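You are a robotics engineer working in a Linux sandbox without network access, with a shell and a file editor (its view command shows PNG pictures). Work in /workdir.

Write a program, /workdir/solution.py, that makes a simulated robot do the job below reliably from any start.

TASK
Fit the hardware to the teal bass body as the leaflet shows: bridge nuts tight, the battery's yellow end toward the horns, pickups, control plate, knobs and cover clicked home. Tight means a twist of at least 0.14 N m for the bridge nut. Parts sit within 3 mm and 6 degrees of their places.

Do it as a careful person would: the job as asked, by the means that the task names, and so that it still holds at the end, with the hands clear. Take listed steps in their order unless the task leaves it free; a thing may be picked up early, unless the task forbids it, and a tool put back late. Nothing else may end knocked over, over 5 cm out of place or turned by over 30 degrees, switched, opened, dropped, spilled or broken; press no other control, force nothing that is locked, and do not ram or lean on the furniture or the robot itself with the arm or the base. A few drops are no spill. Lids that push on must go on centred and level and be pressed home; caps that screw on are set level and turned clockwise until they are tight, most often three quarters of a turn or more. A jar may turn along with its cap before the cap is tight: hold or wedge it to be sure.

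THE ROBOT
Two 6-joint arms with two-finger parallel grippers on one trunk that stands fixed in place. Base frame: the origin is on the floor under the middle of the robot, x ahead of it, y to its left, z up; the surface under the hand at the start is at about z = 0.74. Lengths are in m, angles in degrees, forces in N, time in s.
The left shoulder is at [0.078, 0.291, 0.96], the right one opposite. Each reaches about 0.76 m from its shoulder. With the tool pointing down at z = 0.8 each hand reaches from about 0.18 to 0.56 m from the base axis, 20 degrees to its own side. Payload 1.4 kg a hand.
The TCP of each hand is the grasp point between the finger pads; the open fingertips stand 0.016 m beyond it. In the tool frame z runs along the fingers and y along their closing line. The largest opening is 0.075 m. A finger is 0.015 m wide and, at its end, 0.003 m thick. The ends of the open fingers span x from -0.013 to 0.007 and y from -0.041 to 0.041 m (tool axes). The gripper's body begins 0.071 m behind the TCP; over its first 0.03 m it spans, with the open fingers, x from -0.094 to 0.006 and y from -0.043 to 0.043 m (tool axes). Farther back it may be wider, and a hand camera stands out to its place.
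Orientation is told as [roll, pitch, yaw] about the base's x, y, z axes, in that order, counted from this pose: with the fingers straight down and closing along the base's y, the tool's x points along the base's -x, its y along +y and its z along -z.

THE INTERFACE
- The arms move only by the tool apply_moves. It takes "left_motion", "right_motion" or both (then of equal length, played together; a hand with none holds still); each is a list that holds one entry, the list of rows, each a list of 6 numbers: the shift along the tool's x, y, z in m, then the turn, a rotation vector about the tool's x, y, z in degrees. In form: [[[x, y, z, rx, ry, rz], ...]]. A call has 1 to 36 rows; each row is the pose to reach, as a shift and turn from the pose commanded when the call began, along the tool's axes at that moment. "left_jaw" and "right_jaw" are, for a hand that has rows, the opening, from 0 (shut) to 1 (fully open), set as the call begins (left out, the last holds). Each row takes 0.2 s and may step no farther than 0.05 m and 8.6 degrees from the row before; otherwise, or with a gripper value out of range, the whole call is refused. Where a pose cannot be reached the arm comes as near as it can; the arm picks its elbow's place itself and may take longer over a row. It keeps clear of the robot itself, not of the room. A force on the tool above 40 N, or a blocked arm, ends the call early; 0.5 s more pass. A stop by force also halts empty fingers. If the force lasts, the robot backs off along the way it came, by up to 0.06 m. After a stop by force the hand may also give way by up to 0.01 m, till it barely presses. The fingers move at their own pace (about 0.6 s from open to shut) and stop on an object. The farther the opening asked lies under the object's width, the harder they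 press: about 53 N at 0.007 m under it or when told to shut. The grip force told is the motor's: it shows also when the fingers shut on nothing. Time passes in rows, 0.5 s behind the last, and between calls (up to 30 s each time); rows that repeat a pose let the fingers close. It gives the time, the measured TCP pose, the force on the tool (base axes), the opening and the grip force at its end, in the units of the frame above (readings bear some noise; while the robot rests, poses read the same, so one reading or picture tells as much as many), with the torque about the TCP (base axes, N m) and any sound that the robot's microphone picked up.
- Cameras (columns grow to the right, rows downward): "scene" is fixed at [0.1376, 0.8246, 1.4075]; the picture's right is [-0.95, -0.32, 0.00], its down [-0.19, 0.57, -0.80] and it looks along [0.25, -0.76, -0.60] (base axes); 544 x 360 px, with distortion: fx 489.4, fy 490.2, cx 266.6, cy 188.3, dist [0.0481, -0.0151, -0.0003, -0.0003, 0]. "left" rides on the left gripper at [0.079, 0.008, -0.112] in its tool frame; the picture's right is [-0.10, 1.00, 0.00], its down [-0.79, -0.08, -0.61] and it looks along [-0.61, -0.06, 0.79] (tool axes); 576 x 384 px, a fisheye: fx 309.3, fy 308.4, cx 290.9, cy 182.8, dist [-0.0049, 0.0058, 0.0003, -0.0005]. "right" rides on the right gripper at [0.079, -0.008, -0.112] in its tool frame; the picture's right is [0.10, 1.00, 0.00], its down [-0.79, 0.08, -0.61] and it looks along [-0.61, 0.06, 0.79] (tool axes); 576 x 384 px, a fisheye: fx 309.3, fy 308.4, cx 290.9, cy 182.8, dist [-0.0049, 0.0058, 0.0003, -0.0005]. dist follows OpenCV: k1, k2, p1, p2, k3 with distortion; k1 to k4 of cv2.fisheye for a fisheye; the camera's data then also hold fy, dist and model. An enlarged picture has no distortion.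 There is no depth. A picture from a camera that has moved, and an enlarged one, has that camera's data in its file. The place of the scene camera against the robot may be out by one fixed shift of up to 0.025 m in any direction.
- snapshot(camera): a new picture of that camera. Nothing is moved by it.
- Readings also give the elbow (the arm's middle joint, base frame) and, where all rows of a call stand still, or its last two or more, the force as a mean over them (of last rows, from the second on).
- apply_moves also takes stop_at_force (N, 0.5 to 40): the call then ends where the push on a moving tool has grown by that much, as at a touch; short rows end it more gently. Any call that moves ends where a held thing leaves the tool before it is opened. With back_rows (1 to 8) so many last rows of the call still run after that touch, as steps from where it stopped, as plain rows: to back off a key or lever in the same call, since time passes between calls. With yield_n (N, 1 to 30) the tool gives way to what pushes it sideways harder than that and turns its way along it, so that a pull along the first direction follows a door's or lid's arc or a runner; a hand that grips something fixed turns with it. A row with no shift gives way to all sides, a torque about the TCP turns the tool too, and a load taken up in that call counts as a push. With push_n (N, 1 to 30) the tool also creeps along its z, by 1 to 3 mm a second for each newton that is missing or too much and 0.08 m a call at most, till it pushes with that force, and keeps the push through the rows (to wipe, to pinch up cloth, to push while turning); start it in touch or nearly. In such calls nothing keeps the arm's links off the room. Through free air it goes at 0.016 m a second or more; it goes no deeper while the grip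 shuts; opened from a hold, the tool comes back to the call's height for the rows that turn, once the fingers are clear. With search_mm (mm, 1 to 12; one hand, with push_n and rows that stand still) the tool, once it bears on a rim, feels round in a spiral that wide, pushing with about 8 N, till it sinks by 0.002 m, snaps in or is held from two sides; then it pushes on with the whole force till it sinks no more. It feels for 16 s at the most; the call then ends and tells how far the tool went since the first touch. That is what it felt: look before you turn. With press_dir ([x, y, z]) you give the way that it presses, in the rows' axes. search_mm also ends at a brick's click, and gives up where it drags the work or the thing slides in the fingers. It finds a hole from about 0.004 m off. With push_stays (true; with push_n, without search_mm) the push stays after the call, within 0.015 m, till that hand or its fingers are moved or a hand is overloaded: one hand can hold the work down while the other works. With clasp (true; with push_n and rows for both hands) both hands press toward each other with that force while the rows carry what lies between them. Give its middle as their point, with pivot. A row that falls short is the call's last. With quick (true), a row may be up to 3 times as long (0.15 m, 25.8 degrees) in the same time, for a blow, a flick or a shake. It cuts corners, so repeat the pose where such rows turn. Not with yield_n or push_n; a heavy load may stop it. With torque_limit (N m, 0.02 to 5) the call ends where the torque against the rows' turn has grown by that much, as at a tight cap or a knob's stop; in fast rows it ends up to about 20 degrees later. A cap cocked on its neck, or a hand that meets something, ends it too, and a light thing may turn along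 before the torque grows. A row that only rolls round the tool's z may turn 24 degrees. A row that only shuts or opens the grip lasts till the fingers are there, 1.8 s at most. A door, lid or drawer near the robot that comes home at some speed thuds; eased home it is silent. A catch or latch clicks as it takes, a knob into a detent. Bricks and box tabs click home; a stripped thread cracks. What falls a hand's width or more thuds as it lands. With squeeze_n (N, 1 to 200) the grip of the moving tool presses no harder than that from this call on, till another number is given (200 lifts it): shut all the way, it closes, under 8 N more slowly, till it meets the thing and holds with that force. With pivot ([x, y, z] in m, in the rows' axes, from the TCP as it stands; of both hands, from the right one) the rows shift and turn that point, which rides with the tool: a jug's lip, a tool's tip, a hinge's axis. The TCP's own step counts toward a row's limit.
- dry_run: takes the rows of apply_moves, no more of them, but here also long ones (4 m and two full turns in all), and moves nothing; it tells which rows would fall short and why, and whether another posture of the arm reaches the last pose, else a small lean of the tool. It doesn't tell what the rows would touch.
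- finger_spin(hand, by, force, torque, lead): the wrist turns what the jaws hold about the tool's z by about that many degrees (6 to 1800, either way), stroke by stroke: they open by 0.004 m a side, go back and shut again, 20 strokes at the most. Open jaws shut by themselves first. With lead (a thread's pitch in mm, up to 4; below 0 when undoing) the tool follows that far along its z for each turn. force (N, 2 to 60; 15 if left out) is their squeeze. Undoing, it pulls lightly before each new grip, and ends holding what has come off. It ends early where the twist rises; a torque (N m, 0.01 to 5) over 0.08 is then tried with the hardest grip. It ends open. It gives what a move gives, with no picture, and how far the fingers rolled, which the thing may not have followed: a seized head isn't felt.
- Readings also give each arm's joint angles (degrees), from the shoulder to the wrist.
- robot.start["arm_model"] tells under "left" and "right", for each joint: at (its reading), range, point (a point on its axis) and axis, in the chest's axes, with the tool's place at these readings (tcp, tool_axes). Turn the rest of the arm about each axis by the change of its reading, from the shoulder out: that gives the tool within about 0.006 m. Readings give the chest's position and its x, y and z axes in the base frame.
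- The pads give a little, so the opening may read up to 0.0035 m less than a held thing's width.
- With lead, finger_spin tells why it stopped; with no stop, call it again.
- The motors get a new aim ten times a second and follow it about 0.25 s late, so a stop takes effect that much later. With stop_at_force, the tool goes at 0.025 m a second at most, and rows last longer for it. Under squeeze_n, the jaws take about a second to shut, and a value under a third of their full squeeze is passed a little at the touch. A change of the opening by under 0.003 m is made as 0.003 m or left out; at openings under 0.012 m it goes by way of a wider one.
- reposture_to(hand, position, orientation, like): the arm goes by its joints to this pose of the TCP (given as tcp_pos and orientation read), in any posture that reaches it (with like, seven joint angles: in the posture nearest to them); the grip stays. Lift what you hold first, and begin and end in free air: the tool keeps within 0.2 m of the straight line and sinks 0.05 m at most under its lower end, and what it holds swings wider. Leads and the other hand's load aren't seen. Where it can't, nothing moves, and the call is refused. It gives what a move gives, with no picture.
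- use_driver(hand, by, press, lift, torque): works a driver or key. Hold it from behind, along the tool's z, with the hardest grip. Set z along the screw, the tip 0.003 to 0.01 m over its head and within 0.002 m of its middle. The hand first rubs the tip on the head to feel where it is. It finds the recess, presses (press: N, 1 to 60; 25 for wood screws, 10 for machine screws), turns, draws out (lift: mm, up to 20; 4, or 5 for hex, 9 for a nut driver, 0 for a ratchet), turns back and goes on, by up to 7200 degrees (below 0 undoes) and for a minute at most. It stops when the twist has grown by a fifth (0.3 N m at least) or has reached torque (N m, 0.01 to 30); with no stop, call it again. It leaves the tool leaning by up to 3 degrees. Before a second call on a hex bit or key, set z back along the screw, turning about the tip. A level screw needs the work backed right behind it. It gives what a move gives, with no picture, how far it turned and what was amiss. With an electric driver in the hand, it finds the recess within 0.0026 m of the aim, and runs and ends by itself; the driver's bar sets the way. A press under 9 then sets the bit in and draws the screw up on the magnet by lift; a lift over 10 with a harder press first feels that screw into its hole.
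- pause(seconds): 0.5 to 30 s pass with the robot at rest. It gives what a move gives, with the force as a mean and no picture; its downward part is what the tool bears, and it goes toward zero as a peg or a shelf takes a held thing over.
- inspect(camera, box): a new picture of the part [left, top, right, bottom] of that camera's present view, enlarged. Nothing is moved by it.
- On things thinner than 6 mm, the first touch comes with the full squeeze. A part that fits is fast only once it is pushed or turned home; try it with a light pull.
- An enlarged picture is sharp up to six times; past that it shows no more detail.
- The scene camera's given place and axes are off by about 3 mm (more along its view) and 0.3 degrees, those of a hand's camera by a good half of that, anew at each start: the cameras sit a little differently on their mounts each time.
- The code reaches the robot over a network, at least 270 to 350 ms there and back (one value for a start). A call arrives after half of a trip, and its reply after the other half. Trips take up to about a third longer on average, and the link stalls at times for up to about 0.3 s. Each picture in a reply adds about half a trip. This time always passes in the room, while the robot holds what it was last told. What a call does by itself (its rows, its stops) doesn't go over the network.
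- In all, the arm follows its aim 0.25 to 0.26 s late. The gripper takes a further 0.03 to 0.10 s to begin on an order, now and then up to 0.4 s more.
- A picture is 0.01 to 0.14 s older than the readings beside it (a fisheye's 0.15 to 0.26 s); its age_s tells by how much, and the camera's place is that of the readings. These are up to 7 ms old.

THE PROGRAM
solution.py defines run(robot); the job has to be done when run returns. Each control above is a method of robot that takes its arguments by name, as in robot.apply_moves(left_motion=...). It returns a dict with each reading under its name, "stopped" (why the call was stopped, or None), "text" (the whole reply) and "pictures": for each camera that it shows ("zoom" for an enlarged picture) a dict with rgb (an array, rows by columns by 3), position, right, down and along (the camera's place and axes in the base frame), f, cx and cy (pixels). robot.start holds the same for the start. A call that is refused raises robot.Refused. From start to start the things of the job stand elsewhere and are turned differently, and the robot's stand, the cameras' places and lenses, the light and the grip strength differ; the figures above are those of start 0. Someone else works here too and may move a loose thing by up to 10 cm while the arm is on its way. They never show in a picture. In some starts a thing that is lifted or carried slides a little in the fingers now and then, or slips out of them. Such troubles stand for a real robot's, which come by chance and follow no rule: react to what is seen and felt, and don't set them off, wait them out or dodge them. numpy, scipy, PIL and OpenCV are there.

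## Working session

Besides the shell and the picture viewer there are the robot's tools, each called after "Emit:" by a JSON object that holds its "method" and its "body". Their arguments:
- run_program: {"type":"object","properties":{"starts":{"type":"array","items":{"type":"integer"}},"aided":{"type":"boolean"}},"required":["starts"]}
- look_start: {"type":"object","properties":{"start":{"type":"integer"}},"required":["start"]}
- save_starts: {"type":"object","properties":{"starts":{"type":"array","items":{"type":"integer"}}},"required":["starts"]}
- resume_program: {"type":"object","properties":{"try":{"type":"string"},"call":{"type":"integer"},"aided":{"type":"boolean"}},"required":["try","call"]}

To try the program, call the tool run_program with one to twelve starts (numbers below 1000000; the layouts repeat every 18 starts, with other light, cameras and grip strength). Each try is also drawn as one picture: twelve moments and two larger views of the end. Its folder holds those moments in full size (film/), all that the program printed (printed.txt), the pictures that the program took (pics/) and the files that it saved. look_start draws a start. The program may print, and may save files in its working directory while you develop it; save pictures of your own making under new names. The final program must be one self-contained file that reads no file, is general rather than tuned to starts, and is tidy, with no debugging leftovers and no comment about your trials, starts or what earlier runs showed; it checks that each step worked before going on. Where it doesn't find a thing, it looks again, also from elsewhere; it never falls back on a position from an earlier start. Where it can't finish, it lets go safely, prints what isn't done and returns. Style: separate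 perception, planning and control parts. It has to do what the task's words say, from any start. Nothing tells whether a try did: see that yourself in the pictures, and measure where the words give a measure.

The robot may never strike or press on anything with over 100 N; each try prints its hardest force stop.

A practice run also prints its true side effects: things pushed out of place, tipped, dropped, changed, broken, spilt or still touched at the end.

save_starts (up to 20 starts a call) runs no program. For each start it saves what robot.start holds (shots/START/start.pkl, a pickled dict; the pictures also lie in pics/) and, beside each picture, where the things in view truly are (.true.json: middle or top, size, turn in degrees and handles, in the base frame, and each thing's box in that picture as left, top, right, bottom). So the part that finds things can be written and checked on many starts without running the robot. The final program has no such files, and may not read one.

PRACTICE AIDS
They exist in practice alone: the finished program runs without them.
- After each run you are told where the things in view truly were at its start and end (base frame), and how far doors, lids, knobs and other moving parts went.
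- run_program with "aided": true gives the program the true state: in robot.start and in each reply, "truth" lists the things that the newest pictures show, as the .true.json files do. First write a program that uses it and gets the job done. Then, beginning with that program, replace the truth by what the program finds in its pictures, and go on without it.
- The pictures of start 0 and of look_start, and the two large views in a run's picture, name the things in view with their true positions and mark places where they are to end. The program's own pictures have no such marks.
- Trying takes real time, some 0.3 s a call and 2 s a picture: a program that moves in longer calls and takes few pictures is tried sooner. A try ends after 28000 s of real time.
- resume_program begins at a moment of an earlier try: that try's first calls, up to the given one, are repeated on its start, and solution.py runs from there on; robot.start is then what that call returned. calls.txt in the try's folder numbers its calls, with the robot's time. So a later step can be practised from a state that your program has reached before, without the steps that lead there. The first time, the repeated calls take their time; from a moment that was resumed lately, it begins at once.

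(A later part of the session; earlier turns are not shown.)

```bash
cd /workdir; python3 - <<'E'
import json,glob,pickle
short={'bass battery':'bat','bass body':'BODY','bass bridge':'bridge','battery cover':'cover','bridge nut':'nut','control plate':'plate','dome knob':'knob','slim pickup':'slim','string saddle':'sad','wide pickup':'wide'}
for s in range(6,18):
    d={}
    for c in ['scene','left','right']:
        for t in json.load(open(f'shots/{s}/pics/000_{c}.true.json'))['things']:
            d[(t['name'],tuple(t['centre']))]=t
    print('---',s,len(d), '; '.join('%s %d,%d,%d y%d%s'%(short.get(k[0],k[0]),*[round(1000*v) for v in d[k]['centre']],d[k]['yaw'],(' T%d'%d[k]['tilt'] if d[k]['tilt'] else '')) for k in sorted(d)))
for s in range(18):
    st=pickle.load(open(f'shots/{s}/start.pkl','rb'))
    print(s,st['left_tcp_pos'],st['left_orientation'],st['right_tcp_pos'],st['right_orientation'],st['pictures']['scene']['position'],st['pictures']['scene']['f'],st['pictures']['scene']['rgb'].shape, st['pictures']['left']['f'],st['pictures']['left']['rgb'].shape,st['arm_model']['left']['point'][0], st['text'].split('\n')[-2:][0])
E
```

```text
--- 6 16 bat 510,-230,765 y-88; BODY 337,56,782 y88; bridge 361,342,757 y-53; cover 525,-302,758 y-137; nut 190,383,751 y42 T51; nut 458,373,759 y-68; plate 394,-284,770 y-88; knob 353,-290,761 y-99; knob 460,-248,761 y-179; knob 606,-293,761 y-100; slim 266,-314,762 y138 T90; sad 466,430,747 y-179 T90; sad 497,372,762 y-57; sad 531,267,762 y-118; sad 553,350,762 y-29; wide 259,-234,768 y105
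--- 7 16 bat 495,-303,765 y43; BODY 343,-24,782 y-90; bridge 389,278,757 y-6; cover 502,-417,758 y123 T20; nut 444,375,751 y-172 T57; nut 492,301,759 y168; plate 360,-330,770 y-90; knob 402,-400,761 y-123; knob 548,-281,761 y51; knob 561,-372,761 y74; slim 291,-366,762 y-24 T90; sad 168,158,747 y90 T90; sad 224,387,748 y48 T90; sad 443,245,762 y-90; sad 535,273,762 y-147; wide 263,-290,768 y-90
--- 8 16 bat 584,-395,765 y50; BODY 393,-124,782 y-90; bridge 328,148,757 y-90; cover 539,-518,757 y122 T19; nut 261,259,759 y-58; nut 427,143,759 y173; plate 435,-430,766 y84 T78; knob 368,-491,761 y47; knob 482,-357,761 y92; knob 552,-453,761 y-50; slim 274,-502,762 y-135 T90; sad 220,-57,747 y118 T90; sad 448,264,762 y167; sad 591,209,762 y-92; sad 599,155,762 y-38; wide 242,-385,768 y-174
--- 9 16 bat 597,-287,765 y-134; BODY 393,-24,782 y-90; bridge 305,275,757 y87; cover 607,-363,758 y-21; nut 289,218,759 y-24; nut 535,277,759 y-177; plate 410,-330,770 y-90; knob 242,-338,761 y-159; knob 282,-383,761 y67; knob 525,-281,761 y33; slim 223,-220,756 y-178 T118; sad 216,75,747 y-87 T90; sad 289,338,762 y-146; sad 473,301,762 y168; sad 493,245,762 y-90; wide 313,-290,768 y-90
--- 10 16 bat 513,-271,765 y101; BODY 393,-24,782 y-90; bridge 328,248,757 y-90; cover 579,-336,758 y6; nut 306,314,759 y-40; nut 436,207,759 y-11; plate 410,-330,770 y-90; knob 210,-265,749 y3 T180; knob 267,-425,749 y8 T89; knob 452,-254,761 y51; slim 506,-399,762 y-114 T90; sad 432,385,747 y9 T90; sad 463,305,762 y-120; sad 582,339,762 y-170; sad 589,235,762 y23; wide 313,-290,768 y-90
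--- 11 16 bat 698,-331,765 y-96; BODY 493,-74,782 y-90; bridge 428,198,757 y-90; cover 697,-440,758 y-22; nut 491,302,759 y98; nut 572,295,759 y-25; plate 597,-406,766 y100 T78; knob 445,-413,761 y-146; knob 553,-300,761 y-143; knob 679,-389,761 y170; slim 381,-440,762 y-60 T90; sad 325,14,753 y44 T29; sad 422,258,762 y-136; sad 523,244,762 y19; sad 572,152,762 y130; wide 413,-340,768 y-90
--- 12 16 bat 677,-246,765 y60; BODY 443,26,782 y-90; bridge 632,352,757 y158; cover 670,-341,758 y-98; nut 375,303,759 y-59; nut 483,308,759 y42; plate 460,-280,770 y-90; knob 425,-394,749 y150 T180; knob 520,-225,761 y-90; knob 588,-335,761 y-34; slim 334,-322,762 y-83 T90; sad 278,194,750 y-94; sad 432,404,762 y-50; sad 444,289,762 y59; sad 579,252,762 y12; wide 363,-240,768 y-90
--- 13 16 bat 557,-354,765 y-4; BODY 446,-80,782 y-94; bridge 399,195,757 y-94; cover 461,-338,758 y85; nut 295,188,747 y-107; nut 479,324,751 y-14 T90; plate 356,-469,766 y-156 T61; knob 276,-382,761 y-177; knob 497,-470,761 y-119; knob 506,-336,761 y-94; slim 658,-411,762 y-159 T90; sad 336,293,762 y-92; sad 554,243,762 y95; sad 595,244,762 y80; sad 656,150,762 y46; wide 358,-376,768 y-89
--- 14 16 bat 516,-353,765 y4; BODY 357,-69,782 y-90; bridge 294,203,757 y-90; cover 470,-464,757 y-46 T20; nut 265,283,759 y-23; nut 350,288,759 y73; plate 372,-376,770 y-90; knob 446,-373,761 y140; knob 570,-440,761 y-174; knob 579,-328,761 y11; slim 275,-415,768 y-90; sad 181,147,748 y51 T90; sad 425,156,762 y-67; sad 427,267,762 y22; sad 436,298,762 y158; wide 249,-345,768 y-83
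--- 15 16 bat 566,-321,765 y98; BODY 343,-24,782 y-90; bridge 294,240,757 y105; cover 571,-407,758 y-163; nut 281,315,759 y-150; nut 487,348,759 y67; plate 363,-346,766 y73 T78; knob 420,-385,761 y-90; knob 420,-330,761 y-90; knob 474,-288,761 y143; slim 262,-337,762 y115 T90; sad 179,371,750 y-143; sad 371,330,762 y-80; sad 407,244,762 y-54; sad 441,343,762 y-45; wide 227,-272,768 y81
--- 16 16 bat 541,-266,765 y-180; BODY 443,-24,782 y-90; bridge 378,248,757 y-90; cover 578,-370,758 y-90; nut 267,104,751 y-98 T90; nut 490,205,759 y17; plate 461,-319,766 y-91 T78; knob 511,-379,761 y100; knob 632,-311,761 y118; knob 650,-438,749 y9 T180; slim 389,-385,762 y-127 T90; sad 590,291,762 y31; sad 619,358,762 y3; sad 644,273,762 y60; sad 657,242,762 y178; wide 363,-290,768 y-90
--- 17 16 bat 537,-214,765 y179; BODY 331,72,782 y-89; bridge 213,326,757 y92; cover 470,-273,758 y-89; nut 351,415,759 y-28; nut 364,301,759 y79; plate 352,-234,770 y-89; knob 399,-368,749 y98 T87; knob 454,-208,761 y-160; knob 560,-271,761 y-94; slim 278,-289,762 y-124 T90; sad 296,420,762 y-122; sad 474,344,762 y-158; sad 475,440,762 y-21; sad 481,393,762 y-125; wide 234,-213,768 y-56
0 [0.298, 0.1493, 0.9824] [-0.3, 0.0, -0.1] [0.3065, -0.1318, 0.9822] [0.3, 0.1, 0.1] [0.1376 0.8246 1.4075] 489.4 (360, 544, 3) 309.3 (384, 576, 3) [0.06, 0.3, -0.0409] chest position: [-0.0001, 0.0001, 0.96]
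1 [0.2959, 0.4096, 0.9815] [1.0, 0.2, 0.1] [0.2126, -0.5054, 1.031] [-0.7, 0.4, -0.1] [ 0.189  -0.2153  1.8428] 493.4 (360, 544, 3) 309.3 (384, 576, 3) [0.06, 0.3, -0.0409] chest position: [-0.0001, -0.0001, 0.96]
2 [0.3135, 0.1199, 0.9821] [0.2, -0.3, 0.1] [0.3357, -0.2076, 0.9821] [0.3, 0.0, 0.0] [-0.1904 -0.7495  1.3883] 442.6 (360, 544, 3) 309.3 (384, 576, 3) [0.06, 0.3, -0.0409] chest position: [0.0, 0.0002, 0.96]
3 [0.271, 0.0437, 0.9825] [-0.5, -0.6, -0.1] [0.2927, -0.1616, 0.9822] [0.4, 0.0, -0.1] [-0.016   0.7784  1.0851] 486.4 (360, 544, 3) 309.3 (384, 576, 3) [0.06, 0.3, -0.0409] chest position: [0.0002, 0.0, 0.9601]
4 [0.2384, 0.4937, 0.9809] [0.7, 0.1, 0.2] [0.2803, -0.4331, 0.9801] [-1.1, 0.5, 0.0] [-0.025   0.0486  1.82  ] 483.7 (360, 544, 3) 309.3 (384, 576, 3) [0.06, 0.3, -0.0409] chest position: [0.0, -0.0, 0.96]
5 [0.2811, 0.4387, 1.0172] [0.9, -0.3, 0.1] [0.2435, -0.4855, 0.9805] [-0.6, -0.5, 0.0] [0.0094 0.9116 1.7637] 493.4 (360, 544, 3) 309.3 (384, 576, 3) [0.06, 0.3, -0.0409] chest position: [0.0001, 0.0, 0.96]
6 [0.2958, 0.1556, 0.9833] [-0.5, 0.0, 0.1] [0.3028, -0.1301, 0.9843] [-0.4, 1.3, 0.8] [0.1081 0.892  1.0946] 450.1 (360, 544, 3) 309.3 (384, 576, 3) [0.06, 0.3, -0.0409] chest position: [-0.0002, 0.0, 0.96]
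7 [0.265, 0.0645, 0.9827] [-0.7, 0.0, -0.1] [0.3383, -0.2042, 0.9821] [0.4, -0.2, -0.1] [ 0.0876 -0.9028  1.0731] 493.4 (360, 544, 3) 309.3 (384, 576, 3) [0.06, 0.3, -0.0409] chest position: [0.0001, -0.0, 0.9602]
8 [0.273, 0.0222, 0.9825] [0.0, -0.4, -0.2] [0.3029, -0.3264, 1.0156] [0.4, -0.2, 0.3] [0.1046 0.7501 1.1876] 476.7 (360, 544, 3) 309.3 (384, 576, 3) [0.06, 0.3, -0.0409] chest position: [-0.0, -0.0, 0.9601]
9 [0.2592, 0.0825, 1.0027] [-0.7, 0.2, -0.1] [0.2415, -0.4877, 0.9805] [-0.9, -0.2, 0.0] [ 0.1509 -0.9337  1.0729] 493.4 (360, 544, 3) 309.3 (384, 576, 3) [0.06, 0.3, -0.0409] chest position: [0.0, 0.0, 0.9601]
10 [0.2753, 0.4443, 0.98] [1.3, 0.1, 0.2] [0.3393, -0.2023, 0.9823] [0.5, -0.2, 0.0] [-0.1114 -1.0824  1.4003] 493.4 (360, 544, 3) 309.3 (384, 576, 3) [0.06, 0.3, -0.0409] chest position: [-0.0, 0.0002, 0.9598]
11 [0.289, 0.4151, 0.98] [1.0, 0.8, 0.0] [0.2223, -0.5066, 0.9811] [-0.9, 0.1, -0.1] [ 0.0666 -0.5843  1.6897] 352.0 (360, 544, 3) 309.3 (384, 576, 3) [0.06, 0.3, -0.0409] chest position: [0.0, 0.0001, 0.9601]
12 [0.2492, 0.11, 1.0201] [-0.6, 0.1, -0.1] [0.3016, -0.1416, 1.0036] [0.3, 0.2, 0.0] [0.0489 0.4719 1.7111] 433.9 (360, 544, 3) 309.3 (384, 576, 3) [0.06, 0.3, -0.0409] chest position: [0.0001, -0.0, 0.9599]
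13 [0.2915, 0.4178, 0.979] [1.0, 0.2, 0.1] [0.223, -0.5059, 1.01] [-0.7, 0.6, 0.0] [4.7800e-02 1.5000e-03 1.8417e+00] 478.2 (360, 544, 3) 309.3 (384, 576, 3) [0.06, 0.3, -0.0409] chest position: [0.0001, -0.0001, 0.96]
14 [0.271, 0.0358, 1.0071] [0.0, -0.3, -0.2] [0.314, -0.2398, 1.0081] [0.3, -0.2, -0.1] [-0.0279 -0.8158  1.3788] 459.7 (360, 544, 3) 309.3 (384, 576, 3) [0.06, 0.3, -0.0409] chest position: [-0.0001, 0.0, 0.96]
15 [0.3211, 0.1007, 0.9822] [-0.1, -0.8, 0.0] [0.3015, -0.1475, 0.9823] [1.0, -0.9, 0.1] [ 0.0026 -0.8415  1.3091] 492.3 (360, 544, 3) 309.3 (384, 576, 3) [0.06, 0.3, -0.0409] chest position: [0.0001, 0.0001, 0.9601]
16 [0.2802, 0.4396, 1.0114] [1.3, -0.1, 0.1] [0.2418, -0.4876, 0.9822] [-1.2, -0.2, -0.2] [0.043  1.1698 1.1922] 493.4 (360, 544, 3) 309.3 (384, 576, 3) [0.06, 0.3, -0.0409] chest position: [0.0001, 0.0001, 0.9602]
17 [0.2936, 0.1598, 0.9826] [-0.5, -0.1, 0.1] [0.2564, -0.0962, 1.0287] [1.0, -0.5, 0.1] [-0.173   0.7147  1.2716] 490.9 (360, 544, 3) 309.3 (384, 576, 3) [0.06, 0.3, -0.0409] chest position: [0.0001, 0.0, 0.96]
```

Emit:
{"method": "look_start", "body": {"start": 13}}

```text
time: 0.0
left_tcp_pos: [0.2915, 0.4178, 0.979]
left_orientation: [1.0, 0.2, 0.1]
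left_force: [0.0, 0.1, 0.5]
left_ft_torque: [0.05, 0.0, 0.02]
left_width: 0.075
left_grasp_force: 0.1
left_joint angles: [-22.6, 5.8, 0.0, 98.8, 75.2, 91.0, -22.5]
left_elbow: [0.1031, 0.3181, 1.2231]
right_tcp_pos: [0.223, -0.5059, 1.01]
right_orientation: [-0.7, 0.6, 0.0]
right_force: [-0.4, 0.2, 0.0]
right_ft_torque: [-0.01, 0.01, -0.03]
right_width: 0.075
right_grasp_force: 0.1
right_joint angles: [-44.3, 4.5, 0.0, 93.2, 82.2, 90.9, -44.3]
right_elbow: [0.089, -0.329, 1.2229]
chest position: [0.0001, -0.0001, 0.96]
chest axes: [[1.0, 0.0, 0.0], [0.0, 1.0, 0.0], [0.0, 0.0, 1.0]]
pictures: runs/002_start13/pics/000_scene.png, runs/002_start13/pics/000_right.png, runs/002_start13/pics/000_left.png
```

View /workdir/runs/002_start13/pics/000_scene.png

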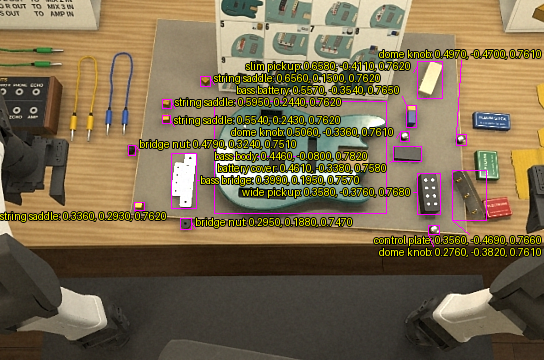

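```bash
cd /workdir; ls runs runs/*; mkdir -p dev; cat > solution.py <<'E'
import numpy as np
from PIL import Image
def run(robot):
    print([a for a in dir(robot) if not a.startswith('_')])
    # leaflet zooms
    for box in ([205,0,435,110],[210,0,320,55],[310,0,420,55],[210,50,320,105],[310,50,420,105],[200,90,400,220],[370,40,520,250],[110,60,230,240]):
        r=robot.inspect(camera='scene',box=box)
        p=r['pictures']
        print(box,{k:{a:(b if a!='rgb' else b.shape) for a,b in v.items()} for k,v in p.items()})
    print(r['text'])
    print({k:v for k,v in r.items() if k not in('pictures','text')})
E
```

```text
runs:
002_start13

runs/002_start13:
pics
```

Emit:
{"method": "run_program", "body": {"starts": [13], "aided": true}}

```text
start 13: the program ran to its end; ended at 4 s after 8 calls; force stops 0; side effects: none; picture: runs/003_start13/film.png
truly, at the start (base frame, m): bass body middle [0.446, -0.08, 0.782], turned -94.0 degrees; bass bridge middle [0.399, 0.195, 0.757], turned -94.0 degrees; string saddle middle [0.554, 0.243, 0.762], turned 95.0 degrees; string saddle middle [0.336, 0.293, 0.762], turned -92.0 degrees; string saddle middle [0.595, 0.244, 0.762], turned 80.0 degrees; string saddle middle [0.656, 0.15, 0.762], turned 46.0 degrees; bass battery middle [0.557, -0.354, 0.765], turned -4.0 degrees; wide pickup middle [0.358, -0.376, 0.768], turned -89.0 degrees; slim pickup middle [0.658, -0.411, 0.762], turned -159.0 degrees; bridge nut middle [0.295, 0.188, 0.747], turned -107.0 degrees; bridge nut middle [0.479, 0.324, 0.751], turned -14.0 degrees; control plate middle [0.356, -0.469, 0.766], turned -156.0 degrees; dome knob middle [0.506, -0.336, 0.761], turned -94.0 degrees; dome knob middle [0.276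, -0.382, 0.761], turned -177.0 degrees; dome knob middle [0.497, -0.47, 0.761], turned -119.0 degrees; battery cover middle [0.461, -0.338, 0.758], turned 85.0 degrees
truly, at the end (base frame, m): bass body middle [0.446, -0.08, 0.782], turned -94.0 degrees; bass bridge middle [0.399, 0.195, 0.757], turned -94.0 degrees; string saddle middle [0.554, 0.243, 0.762], turned 95.0 degrees; string saddle middle [0.336, 0.293, 0.762], turned -92.0 degrees; string saddle middle [0.595, 0.244, 0.762], turned 80.0 degrees; string saddle middle [0.656, 0.15, 0.762], turned 46.0 degrees; bass battery middle [0.557, -0.354, 0.765], turned -4.0 degrees; wide pickup middle [0.358, -0.376, 0.768], turned -89.0 degrees; slim pickup middle [0.658, -0.411, 0.762], turned -159.0 degrees; bridge nut middle [0.295, 0.188, 0.747], turned -107.0 degrees; bridge nut middle [0.479, 0.324, 0.751], turned -14.0 degrees; control plate middle [0.356, -0.469, 0.766], turned -156.0 degrees; dome knob middle [0.506, -0.336, 0.761], turned -94.0 degrees; dome knob middle [0.276, -0.382, 0.761], turned -177.0 degrees; dome knob middle [0.497, -0.47, 0.761], turned -119.0 degrees; battery cover middle [0.461, -0.338, 0.758], turned 85.0 degrees
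5, 'cx': 464.1, 'cy': 255.1, 'age_s': 0.093, 'rgb': (358, 544, 3)}}
2.00 times; it has an f, cx and cy of its own
{'stopped': None, '2.00 times; it has an f, cx and cy of its own': '', 'truth': [{'name': 'bass body', 'centre': [0.446, -0.08, 0.782], 'size': [0.402, 0.27, 0.061], 'yaw': -94.0, 'tilt': 0, 'foot_top_z': [0.752, 0.813]}, {'name': 'bass bridge', 'centre': [0.399, 0.195, 0.757], 'size': [0.048, 0.13, 0.011], 'yaw': -94.0, 'tilt': 0, 'foot_top_z': [0.752, 0.763]}, {'name': 'string saddle', 'centre': [0.554, 0.243, 0.762], 'size': [0.016, 0.014, 0.02], 'yaw': 95.0, 'tilt': 0, 'foot_top_z': [0.752, 0.772]}, {'name': 'string saddle', 'centre': [0.336, 0.293, 0.762], 'size': [0.016, 0.014, 0.02], 'yaw': -92.0, 'tilt': 0, 'foot_top_z': [0.752, 0.772]}, {'name': 'string saddle', 'centre': [0.595, 0.244, 0.762], 'size': [0.016, 0.014, 0.02], 'yaw': 80.0, 'tilt': 0, 'foot_top_z': [0.752, 0.772]}, {'name': 'string saddle', 'centre': [0.656, 0.15, 0.762], 'size': [0.016, 0.014, 0.02], 'yaw': 46.0, 'tilt': 0, 'foot_top_z': [0.752, 0.772]}, {'name': 'bass battery', 'centre': [0.557, -0.354, 0.765], 'size': [0.048, 0.017, 0.026], 'yaw': -4.0, 'tilt': 0, 'foot_top_z': [0.752, 0.778]}, {'name': 'wide pickup', 'centre': [0.358, -0.376, 0.768], 'size': [0.036, 0.09, 0.032], 'yaw': -89.0, 'tilt': 0, 'foot_top_z': [0.752, 0.784]}, {'name': 'slim pickup', 'centre': [0.658, -0.411, 0.762], 'size': [0.02, 0.09, 0.032], 'yaw': -159.0, 'tilt': 90, 'foot_top_z': [0.752, 0.772]}, {'name': 'bridge nut', 'centre': [0.295, 0.188, 0.747], 'size': [0.022, 0.022, 0.014], 'yaw': -107.0, 'tilt': 0, 'foot_top_z': [0.74, 0.754]}, {'name': 'bridge nut', 'centre': [0.479, 0.324, 0.751], 'size': [0.022, 0.022, 0.014], 'yaw': -14.0, 'tilt': 90, 'foot_top_z': [0.74, 0.762]}, {'name': 'control plate',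 'centre': [0.356, -0.469, 0.766], 'size': [0.122, 0.03, 0.037], 'yaw': -156.0, 'tilt': 61, 'foot_top_z': [0.734, 0.799]}, {'name': 'dome knob', 'centre': [0.506, -0.336, 0.761], 'size': [0.019, 0.019, 0.019], 'yaw': -94.0, 'tilt': 0, 'foot_top_z': [0.752, 0.771]}, {'name': 'dome knob', 'centre': [0.276, -0.382, 0.761], 'size': [0.019, 0.019, 0.019], 'yaw': -177.0, 'tilt': 0, 'foot_top_z': [0.752, 0.771]}, {'name': 'dome knob', 'centre': [0.497, -0.47, 0.761], 'size': [0.019, 0.019, 0.019], 'yaw': -119.0, 'tilt': 0, 'foot_top_z': [0.752, 0.771]}, {'name': 'battery cover', 'centre': [0.461, -0.338, 0.758], 'size': [0.063, 0.032, 0.012], 'yaw': 85.0, 'tilt': 0, 'foot_top_z': [0.752, 0.764]}]}
```

```bash
cd /workdir; ls runs/003_start13 runs/003_start13/pics; head -c 3500 runs/003_start13/printed.txt; cat runs/003_start13/calls.txt
```

```text
runs/003_start13:
calls.txt
film
film.png
pics
printed.txt
solution.py

runs/003_start13/pics:
000_left.json
000_left.png
000_right.json
000_right.png
000_scene.json
000_scene.png
001_zoom.json
001_zoom.png
002_zoom.json
002_zoom.png
003_zoom.json
003_zoom.png
004_zoom.json
004_zoom.png
005_zoom.json
005_zoom.png
006_zoom.json
006_zoom.png
007_zoom.json
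007_zoom.png
008_zoom.json
008_zoom.png
['Refused', 'start']
[205, 0, 435, 110] {'zoom': {'position': array([4.7800e-02, 1.5000e-03, 1.8417e+00]), 'right': array([-0.001, -1.   ,  0.   ]), 'down': array([-0.9583,  0.001 , -0.2858]), 'along': array([ 2.858e-01, -3.000e-04, -9.583e-01]), 'f': 1137.4, 'cx': 146.1, 'cy': 444.1, 'age_s': 0.099, 'rgb': (358, 544, 3)}}
[210, 0, 320, 55] {'zoom': {'position': array([4.7800e-02, 1.5000e-03, 1.8417e+00]), 'right': array([-0.001, -1.   ,  0.   ]), 'down': array([-0.9583,  0.001 , -0.2858]), 'along': array([ 2.858e-01, -3.000e-04, -9.583e-01]), 'f': 2374.3, 'cx': 279.7, 'cy': 927.3, 'age_s': 0.043, 'rgb': (358, 544, 3)}}
[310, 0, 420, 55] {'zoom': {'position': array([4.7800e-02, 1.5000e-03, 1.8417e+00]), 'right': array([-0.001, -1.   ,  0.   ]), 'down': array([-0.9583,  0.001 , -0.2858]), 'along': array([ 2.858e-01, -3.000e-04, -9.583e-01]), 'f': 2385.3, 'cx': -215.1, 'cy': 931.5, 'age_s': 0.054, 'rgb': (358, 544, 3)}}
[210, 50, 320, 105] {'zoom': {'position': array([4.7800e-02, 1.5000e-03, 1.8417e+00]), 'right': array([-0.001, -1.   ,  0.   ]), 'down': array([-0.9583,  0.001 , -0.2858]), 'along': array([ 2.858e-01, -3.000e-04, -9.583e-01]), 'f': 2370.7, 'cx': 279.7, 'cy': 725.6, 'age_s': 0.085, 'rgb': (358, 544, 3)}}
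[310, 50, 420, 105] {'zoom': {'position': array([4.7800e-02, 1.5000e-03, 1.8417e+00]), 'right': array([-0.001, -1.   ,  0.   ]), 'down': array([-0.9583,  0.001 , -0.2858]), 'along': array([ 2.858e-01, -3.000e-04, -9.583e-01]), 'f': 2379.8, 'cx': -215.1, 'cy': 726.9, 'age_s': 0.097, 'rgb': (358, 544, 3)}}
[200, 90, 400, 220] {'zoom': {'position': array([4.7800e-02, 1.5000e-03, 1.8417e+00]), 'right': array([-0.001, -1.   ,  0.   ]), 'down': array([-0.9583,  0.001 , -0.2858]), 'along': array([ 2.858e-01, -3.000e-04, -9.583e-01]), 'f': 1304.3, 'cx': 181.4, 'cy': 269.5, 'age_s': 0.041, 'rgb': (358, 544, 3)}}
[370, 40, 520, 250] {'zoom': {'position': array([4.7800e-02, 1.5000e-03, 1.8417e+00]), 'right': array([-0.001, -1.   ,  0.   ]), 'down': array([-0.9583,  0.001 , -0.2858]), 'along': array([ 2.858e-01, -3.000e-04, -9.583e-01]), 'f': 821.8, 'cx': 56.7, 'cy': 252.7, 'age_s': 0.072, 'rgb': (358, 544, 3)}}
[110, 60, 230, 240] {'zoom': {'position': array([4.7800e-02, 1.5000e-03, 1.8417e+00]), 'right': array([-0.001, -1.   ,  0.   ]), 'down': array([-0.9583,  0.001 , -0.2858]), 'along': array([ 2.858e-01, -3.000e-04, -9.583e-01]), 'f': 956.5, 'cx': 464.1, 'cy': 255.1, 'age_s': 0.093, 'rgb': (358, 544, 3)}}
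2.00 times; it has an f, cx and cy of its own
{'stopped': None, '2.00 times; it has an f, cx and cy of its own': '', 'truth': [{'name': 'bass body', 'centre': [0.446, -0.08, 0.782], 'size': [0.402, 0.27, 0.061], 'yaw': -94.0, 'tilt': 0, 'foot_top_z': [0.752, 0.813]}, {'name': 'bass bridge', 'centre': [0.399, 0.195, 0.757], 'size': [0.048, 0.13, 0.011], 'yaw': -94.0, 'tilt': 0, 'foot_top_z': [0.752, 0.763]}, {'name': 'string saddle', 'centre': [0.554, 0.243, 0.762], 'size': [0.016, 0.014, 0.02], 'yaw': 95.0, 'tilt': 0, 'foot_top_z': [0.752, 0.772]}, {'name': 'string saddle', 'centre': [0.336, 0.293, 0.762], 'size': [0.016, 0.014, 0.02], 'yaw': -92.0, 'tilt': 0, 'foot_top_z': [0.752, 0.772]}, {'name': 'string saddle', 'centre': [0.595, 0.244, 0.762], 'size': [0.016, 0.014, 0.02], 'yaw': 80.0, 'tilt': 0, 'foot_top_z': [0.752, 0.772]}, {'name': 'string saddle', 'centre': [0.656, 0.15, 0.762], 'size': [0.016, 0.014, 0.02], 'yaw': 46.0, 'tilt': 0, 'foot_top_z': [0.752, 0.772]}, {'name': 'bass battery', 'centre': [0.557, -0.354, 0.765],1 0.2 s inspect
2 0.7 s inspect
3 1.2 s inspect
4 1.7 s inspect
5 2.1 s inspect
6 2.6 s inspect
7 3.1 s inspect
8 3.6 s inspect
```

View /workdir/runs/003_start13/film.png

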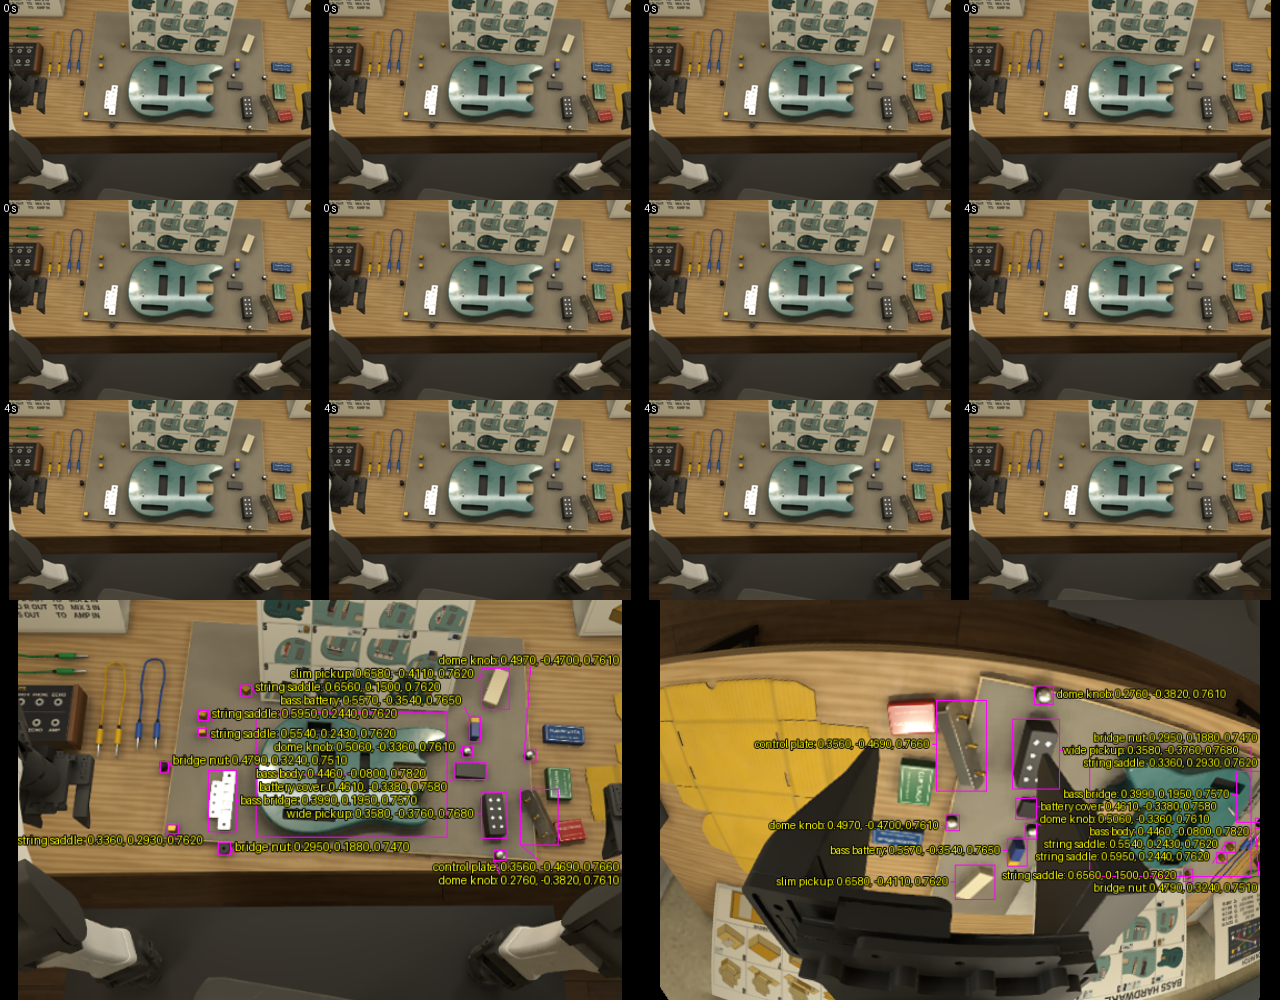

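```bash
cd /workdir; cat > solution.py <<'E'
import numpy as np
from PIL import Image
def run(robot):
    # leaflet zooms
    for box in ([240,25,465,200],[255,50,345,110],[320,60,410,120],[375,70,465,130],[250,90,340,150],[310,100,400,160],[365,105,455,165],[240,120,330,180],[280,125,370,185],[340,140,430,200],[210,160,310,225],[210,210,310,275],[300,180,400,280],[370,200,490,330],[125,120,245,250]):
        r=robot.inspect(camera='scene',box=box)
E
```

```text
(no output)
```

Emit:
{"method": "run_program", "body": {"starts": [4]}}

```text
start 4: the program ran to its end; ended at 7 s after 15 calls; force stops 0; side effects: none; picture: runs/004_start4/film.png
truly, at the start (base frame, m): bass body middle [0.399, 0.079, 0.783], turned -93.0 degrees; bass bridge middle [0.362, 0.379, 0.757], turned 32.0 degrees; string saddle middle [0.467, 0.442, 0.762], turned 88.0 degrees; string saddle middle [0.268, 0.433, 0.762], turned -118.0 degrees; string saddle middle [0.508, 0.449, 0.762], turned -116.0 degrees; string saddle middle [0.542, 0.341, 0.762], turned 147.0 degrees; bass battery middle [0.503, -0.171, 0.765], turned 99.0 degrees; wide pickup middle [0.314, -0.176, 0.768], turned 179.0 degrees; slim pickup middle [0.398, -0.201, 0.762], turned 64.0 degrees; bridge nut middle [0.571, 0.457, 0.759], turned -3.0 degrees; bridge nut middle [0.528, 0.398, 0.759], turned -132.0 degrees; control plate middle [0.43, -0.266, 0.766], turned -1.0 degrees; dome knob middle [0.56, -0.176, 0.761], turned 116.0 degrees; dome knob middle [0.533, -0.309, 0.761], turned -41.0 degrees; dome knob middle [0.237, -0.181, 0.761], turned -108.0 degrees; battery cover middle [0.61, -0.274, 0.758], turned 159.0 degrees
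truly, at the end (base frame, m): bass body middle [0.399, 0.079, 0.783], turned -93.0 degrees; bass bridge middle [0.362, 0.379, 0.757], turned 32.0 degrees; string saddle middle [0.467, 0.442, 0.762], turned 88.0 degrees; string saddle middle [0.268, 0.433, 0.762], turned -118.0 degrees; string saddle middle [0.508, 0.449, 0.762], turned -116.0 degrees; string saddle middle [0.542, 0.341, 0.762], turned 147.0 degrees; bass battery middle [0.503, -0.171, 0.765], turned 99.0 degrees; wide pickup middle [0.314, -0.176, 0.768], turned 179.0 degrees; slim pickup middle [0.398, -0.201, 0.762], turned 64.0 degrees; bridge nut middle [0.571, 0.457, 0.759], turned -3.0 degrees; bridge nut middle [0.528, 0.398, 0.759], turned -132.0 degrees; control plate middle [0.43, -0.266, 0.766], turned -1.0 degrees; dome knob middle [0.56, -0.176, 0.761], turned 116.0 degrees; dome knob middle [0.533, -0.309, 0.761], turned -41.0 degrees; dome knob middle [0.237, -0.181, 0.761], turned -108.0 degrees; battery cover middle [0.61, -0.274, 0.758], turned 159.0 degrees
```

```bash
cd /workdir; cat > dev/mont.py <<'E'
import sys
from PIL import Image, ImageDraw
def mont(files,out,cols=3,scale=1.0):
    ims=[Image.open(f).convert('RGB') for f in files]
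    ims=[i.resize((int(i.width*scale),int(i.height*scale)),Image.LANCZOS) if scale!=1 else i for i in ims]
    w=max(i.width for i in ims);h=max(i.height for i in ims)
    rows=(len(ims)+cols-1)//cols
    M=Image.new('RGB',(w*cols,h*rows))
    for k,i in enumerate(ims):
        ImageDraw.Draw(i).text((3,3),files[k].split('/')[-1],fill=(255,0,255))
        M.paste(i,((k%cols)*w,(k//cols)*h))
    M.save(out)
if __name__=='__main__':
    mont(sys.argv[4:],sys.argv[1],int(sys.argv[2]),float(sys.argv[3]))
E
python3 dev/mont.py /tmp/a.png 3 1 runs/004_start4/pics/00[1-9]_zoom.png;python3 dev/mont.py /tmp/b.png 3 1 runs/004_start4/pics/01[0-9]_zoom.png
```

```text
(no output)
```

View /tmp/a.png

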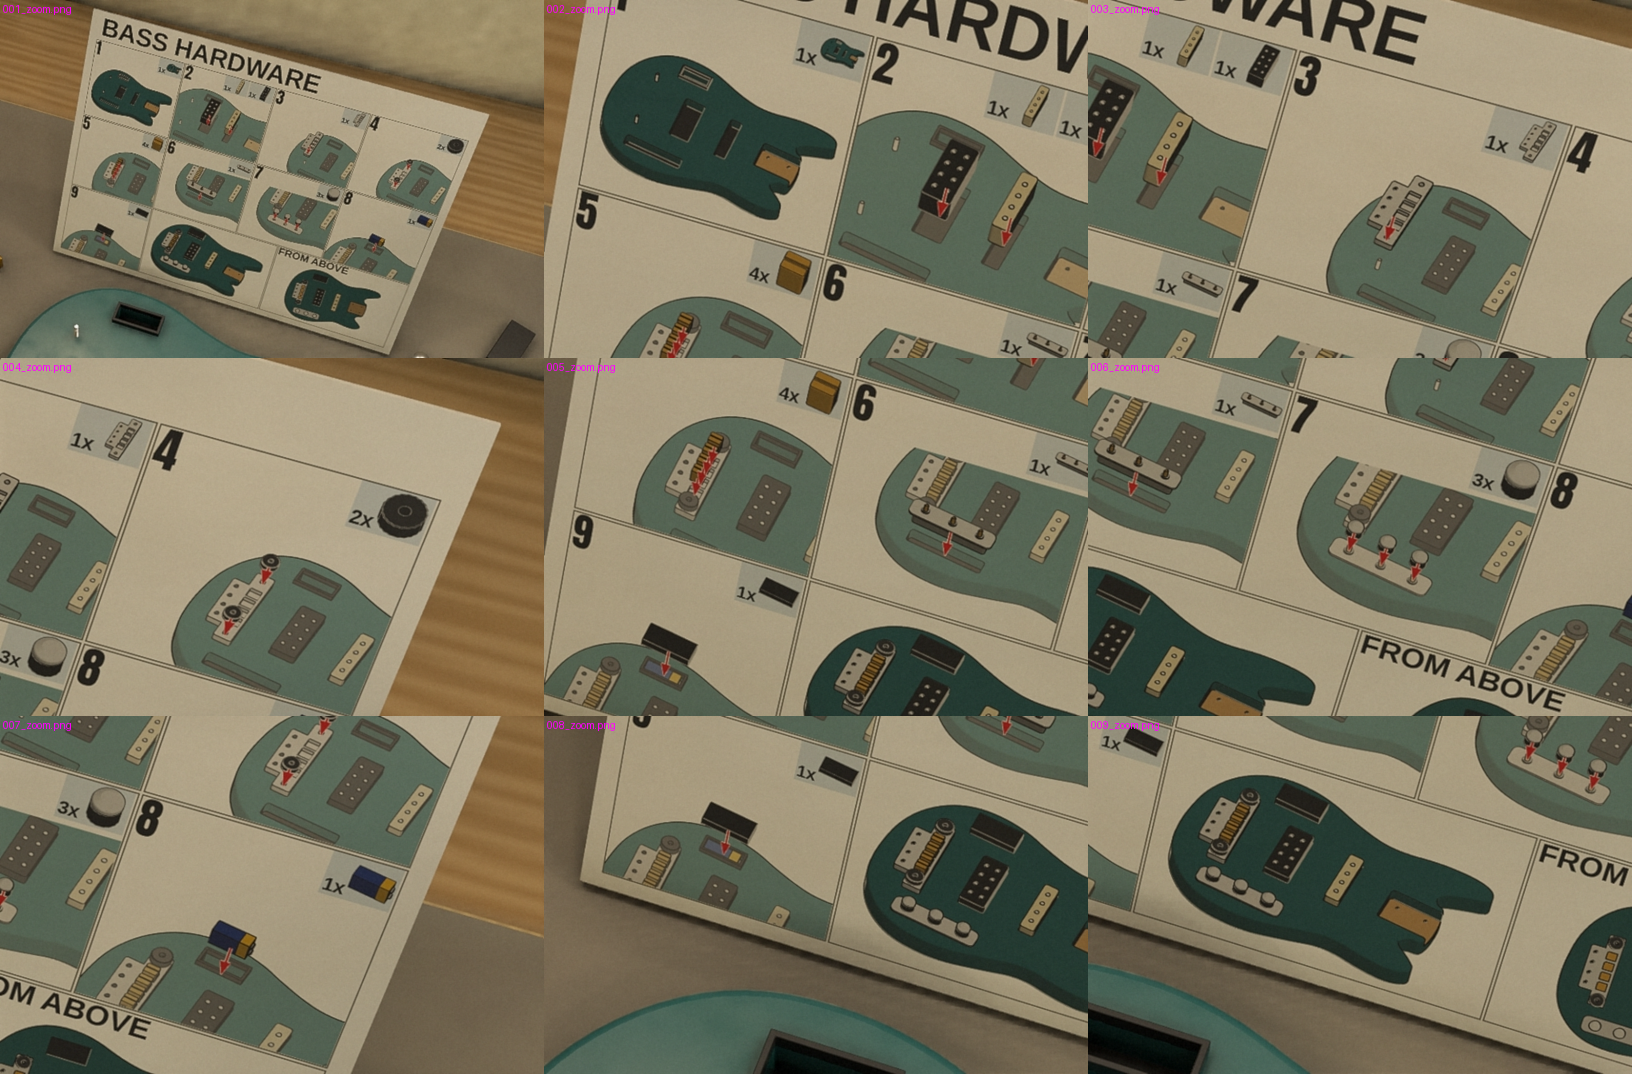

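View /tmp/b.png

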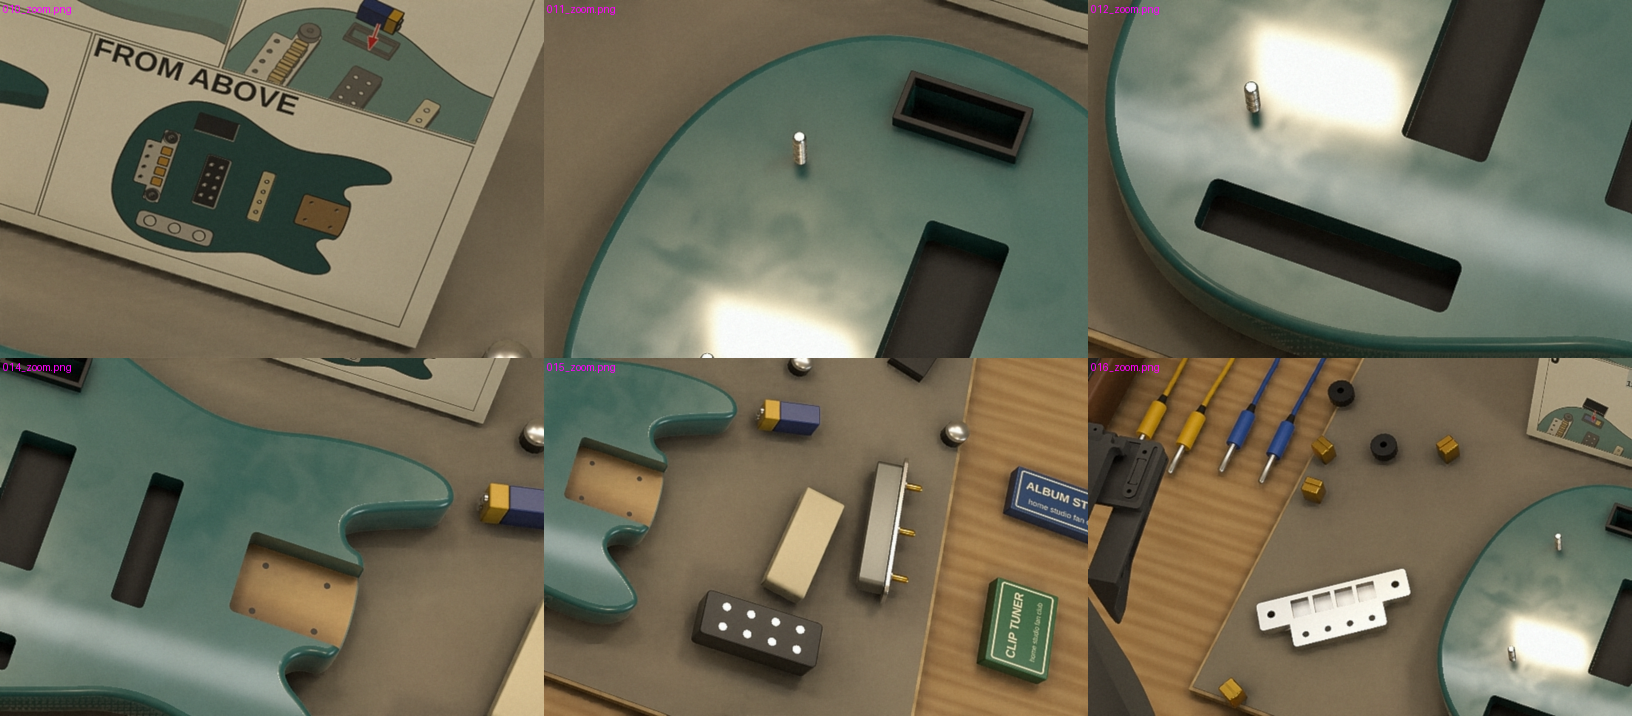

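```bash
cd /workdir; cat > solution.py <<'E'
import numpy as np, os, sys, time
from scipy.spatial.transform import Rotation as Rot
def run(robot):
    print(os.getcwd(), os.path.exists('/workdir/dev/mont.py'), os.cpu_count())
    t=time.time()
    r=robot.apply_moves(left_motion=[[[0,0,0.02*i,0,0,0] for i in range(1,4)]])
    print(time.time()-t, r['text'], list(r['pictures']), list(r))
    t=time.time()
    r=robot.pause(seconds=1)
    print(time.time()-t, r['text'])
    t=time.time()
    r=robot.snapshot(camera='left')
    print(time.time()-t, r['text'])
    t=time.time()
    r=robot.inspect(camera='left',box=[200,100,400,233])
    print(time.time()-t, r['text'],{k:{a:(b if a!='rgb' else b.shape) for a,b in v.items()} for k,v in r['pictures'].items()})
    r=robot.inspect(camera='left',box=[400,20,560,126])
    print(time.time()-t, r['text'],{k:{a:(b if a!='rgb' else b.shape) for a,b in v.items()} for k,v in r['pictures'].items()})
    t=time.time()
    r=robot.dry_run(left_motion=[[[-0.4,0,0.1,0,0,0]]])
    print(time.time()-t, r['text'])
    for ax in (0,1,2):
      for s in (1,1,1,1,1,1,-1,-1,-1,-1,-1,-1):
        d=[0]*6; d[ax]=0.001*s
        t=time.time()
        r=robot.apply_moves(left_motion=[[d]])
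        print(ax,s,'%.2f'%(time.time()-t),r['time'],r['left_tcp_pos'],r['left_orientation'],r['left_force'],r['left_joint angles'])
E
```

```text
(no output)
```

Emit:
{"method": "run_program", "body": {"starts": [0]}}

```text
start 0: the program ran to its end; ended at 43 s after 42 calls; force stops 0; side effects: none; picture: runs/005_start0/film.png
truly, at the start (base frame, m): bass body middle [0.443, 0.026, 0.782], turned -90.0 degrees; bass bridge middle [0.378, 0.298, 0.757], turned -90.0 degrees; string saddle middle [0.463, 0.39, 0.762], turned 31.0 degrees; string saddle middle [0.289, 0.266, 0.762], turned 104.0 degrees; string saddle middle [0.574, 0.384, 0.762], turned -132.0 degrees; string saddle middle [0.637, 0.317, 0.762], turned -106.0 degrees; bass battery middle [0.643, -0.226, 0.765], turned 145.0 degrees; wide pickup middle [0.364, -0.251, 0.768], turned 136.0 degrees; slim pickup middle [0.335, -0.354, 0.763], turned 113.0 degrees; bridge nut middle [0.377, 0.382, 0.759], turned -147.0 degrees; bridge nut middle [0.619, 0.441, 0.752], turned -2.0 degrees; control plate middle [0.466, -0.309, 0.766], turned 81.0 degrees; dome knob middle [0.529, -0.265, 0.761], turned 176.0 degrees; dome knob middle [0.602, -0.272, 0.761], turned 150.0 degrees; dome knob middle [0.256, -0.255, 0.749], turned -121.0 degrees; battery cover middle [0.582, -0.349, 0.758], turned -141.0 degrees
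truly, at the end (base frame, m): bass body middle [0.443, 0.026, 0.782], turned -90.0 degrees; bass bridge middle [0.378, 0.298, 0.757], turned -90.0 degrees; string saddle middle [0.463, 0.39, 0.762], turned 31.0 degrees; string saddle middle [0.289, 0.266, 0.762], turned 104.0 degrees; string saddle middle [0.574, 0.384, 0.762], turned -132.0 degrees; string saddle middle [0.637, 0.317, 0.762], turned -106.0 degrees; bass battery middle [0.643, -0.226, 0.765], turned 145.0 degrees; wide pickup middle [0.364, -0.251, 0.768], turned 136.0 degrees; slim pickup middle [0.335, -0.354, 0.763], turned 113.0 degrees; bridge nut middle [0.377, 0.382, 0.759], turned -147.0 degrees; bridge nut middle [0.619, 0.441, 0.752], turned -2.0 degrees; control plate middle [0.466, -0.309, 0.766], turned 81.0 degrees; dome knob middle [0.529, -0.265, 0.761], turned 176.0 degrees; dome knob middle [0.602, -0.272, 0.761], turned 150.0 degrees; dome knob middle [0.256, -0.255, 0.749], turned -121.0 degrees; battery cover middle [0.582, -0.349, 0.758], turned -141.0 degrees
105.2, 63.4, 89.7, 27.6]
1 1 0.61 21.8 [0.2974, 0.1515, 0.9225] [-0.2, 0.1, 0.0] [0.8, -0.1, 0.2] [27.7, 11.4, 0.0, 105.2, 63.4, 89.7, 27.6]
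1 1 0.27 22.8 [0.2985, 0.1536, 0.9227] [-0.2, 0.1, 0.0] [0.1, -0.5, 0.4] [27.3, 11.4, 0.0, 105.2, 63.4, 89.7, 27.3]
1 1 0.28 23.8 [0.298, 0.1546, 0.9217] [-0.2, 0.3, 0.0] [2.4, -1.1, 0.2] [27.2, 11.4, 0.0, 105.4, 63.4, 89.7, 27.2]
1 -1 0.30 24.9 [0.2972, 0.1535, 0.9215] [-0.1, 0.3, -0.2] [-0.4, 0.8, -2.9] [27.4, 11.4, 0.0, 105.4, 63.3, 89.7, 27.2]
1 -1 0.34 25.9 [0.2974, 0.1537, 0.9214] [-0.1, 0.3, -0.1] [-3.1, 1.5, -1.4] [27.4, 11.4, 0.0, 105.4, 63.4, 89.7, 27.2]
1 -1 0.70 27.0 [0.2976, 0.1528, 0.9222] [-0.2, 0.2, -0.1] [-5.9, 3.1, -2.5] [27.5, 11.4, 0.0, 105.3, 63.4, 89.7, 27.4]
1 -1 0.31 28.0 [0.2974, 0.1521, 0.9222] [-0.2, 0.1, -0.1] [-1.3, 1.5, -0.4] [27.6, 11.4, 0.0, 105.3, 63.3, 89.7, 27.5]
1 -1 0.30 29.1 [0.2973, 0.1506, 0.9222] [-0.2, 0.1, -0.1] [-1.8, 0.8, -0.1] [27.8, 11.5, 0.0, 105.2, 63.3, 89.7, 27.7]
1 -1 0.33 30.1 [0.2974, 0.1506, 0.9222] [-0.3, 0.1, -0.1] [-1.7, 1.5, -1.5] [27.8, 11.5, 0.0, 105.2, 63.3, 89.7, 27.7]
2 1 0.29 31.2 [0.2972, 0.15, 0.9224] [-0.3, 0.1, -0.2] [-1.7, 1.1, -0.9] [28.0, 11.5, 0.0, 105.2, 63.3, 89.7, 27.8]
2 1 0.62 32.2 [0.2978, 0.1498, 0.9216] [-0.3, 0.0, -0.1] [-1.1, 0.6, 0.9] [27.9, 11.5, 0.0, 105.2, 63.1, 89.7, 27.8]
2 1 0.31 33.3 [0.2979, 0.1494, 0.9216] [-0.3, -0.1, -0.2] [-0.4, 1.4, 0.4] [28.0, 11.5, 0.0, 105.2, 63.1, 89.7, 27.8]
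2 1 0.32 34.3 [0.2986, 0.1495, 0.9208] [-0.4, -0.1, -0.2] [0.1, 0.7, 0.8] [28.0, 11.7, 0.0, 105.2, 62.9, 89.7, 27.8]
2 1 0.31 35.4 [0.2984, 0.1494, 0.9203] [-0.4, -0.1, -0.1] [-1.6, 0.4, -1.4] [28.0, 11.7, 0.0, 105.3, 62.7, 89.7, 27.9]
2 1 0.32 36.4 [0.2985, 0.1498, 0.9183] [-0.3, -0.1, 0.0] [-5.0, 2.3, -0.3] [27.9, 11.8, 0.0, 105.6, 62.3, 89.7, 27.9]
2 -1 0.54 37.5 [0.2981, 0.1493, 0.9183] [-0.3, -0.1, -0.1] [-1.0, 0.5, 0.9] [28.0, 11.8, 0.0, 105.6, 62.3, 89.7, 27.9]
2 -1 0.31 38.5 [0.298, 0.149, 0.9186] [-0.3, -0.1, -0.1] [-1.1, 1.8, -0.1] [28.1, 11.8, 0.0, 105.6, 62.4, 89.7, 27.9]
2 -1 0.28 39.6 [0.2981, 0.1494, 0.9191] [-0.3, 0.0, -0.1] [-3.1, 1.3, -0.8] [28.0, 11.8, 0.0, 105.5, 62.5, 89.7, 27.9]
2 -1 0.28 40.6 [0.298, 0.1491, 0.9196] [-0.3, 0.0, -0.1] [-0.7, 0.5, -1.9] [28.0, 11.8, 0.0, 105.3, 62.7, 89.7, 27.9]
2 -1 0.32 41.7 [0.2983, 0.1486, 0.92] [-0.3, -0.1, -0.1] [-1.5, 1.5, -1.5] [28.1, 11.8, 0.0, 105.2, 62.7, 89.7, 27.9]
2 -1 0.69 42.7 [0.2984, 0.149, 0.921] [-0.3, 0.0, -0.1] [-0.5, 1.1, -0.7] [28.0, 11.8, 0.0, 105.1, 63.0, 89.7, 27.9]
```

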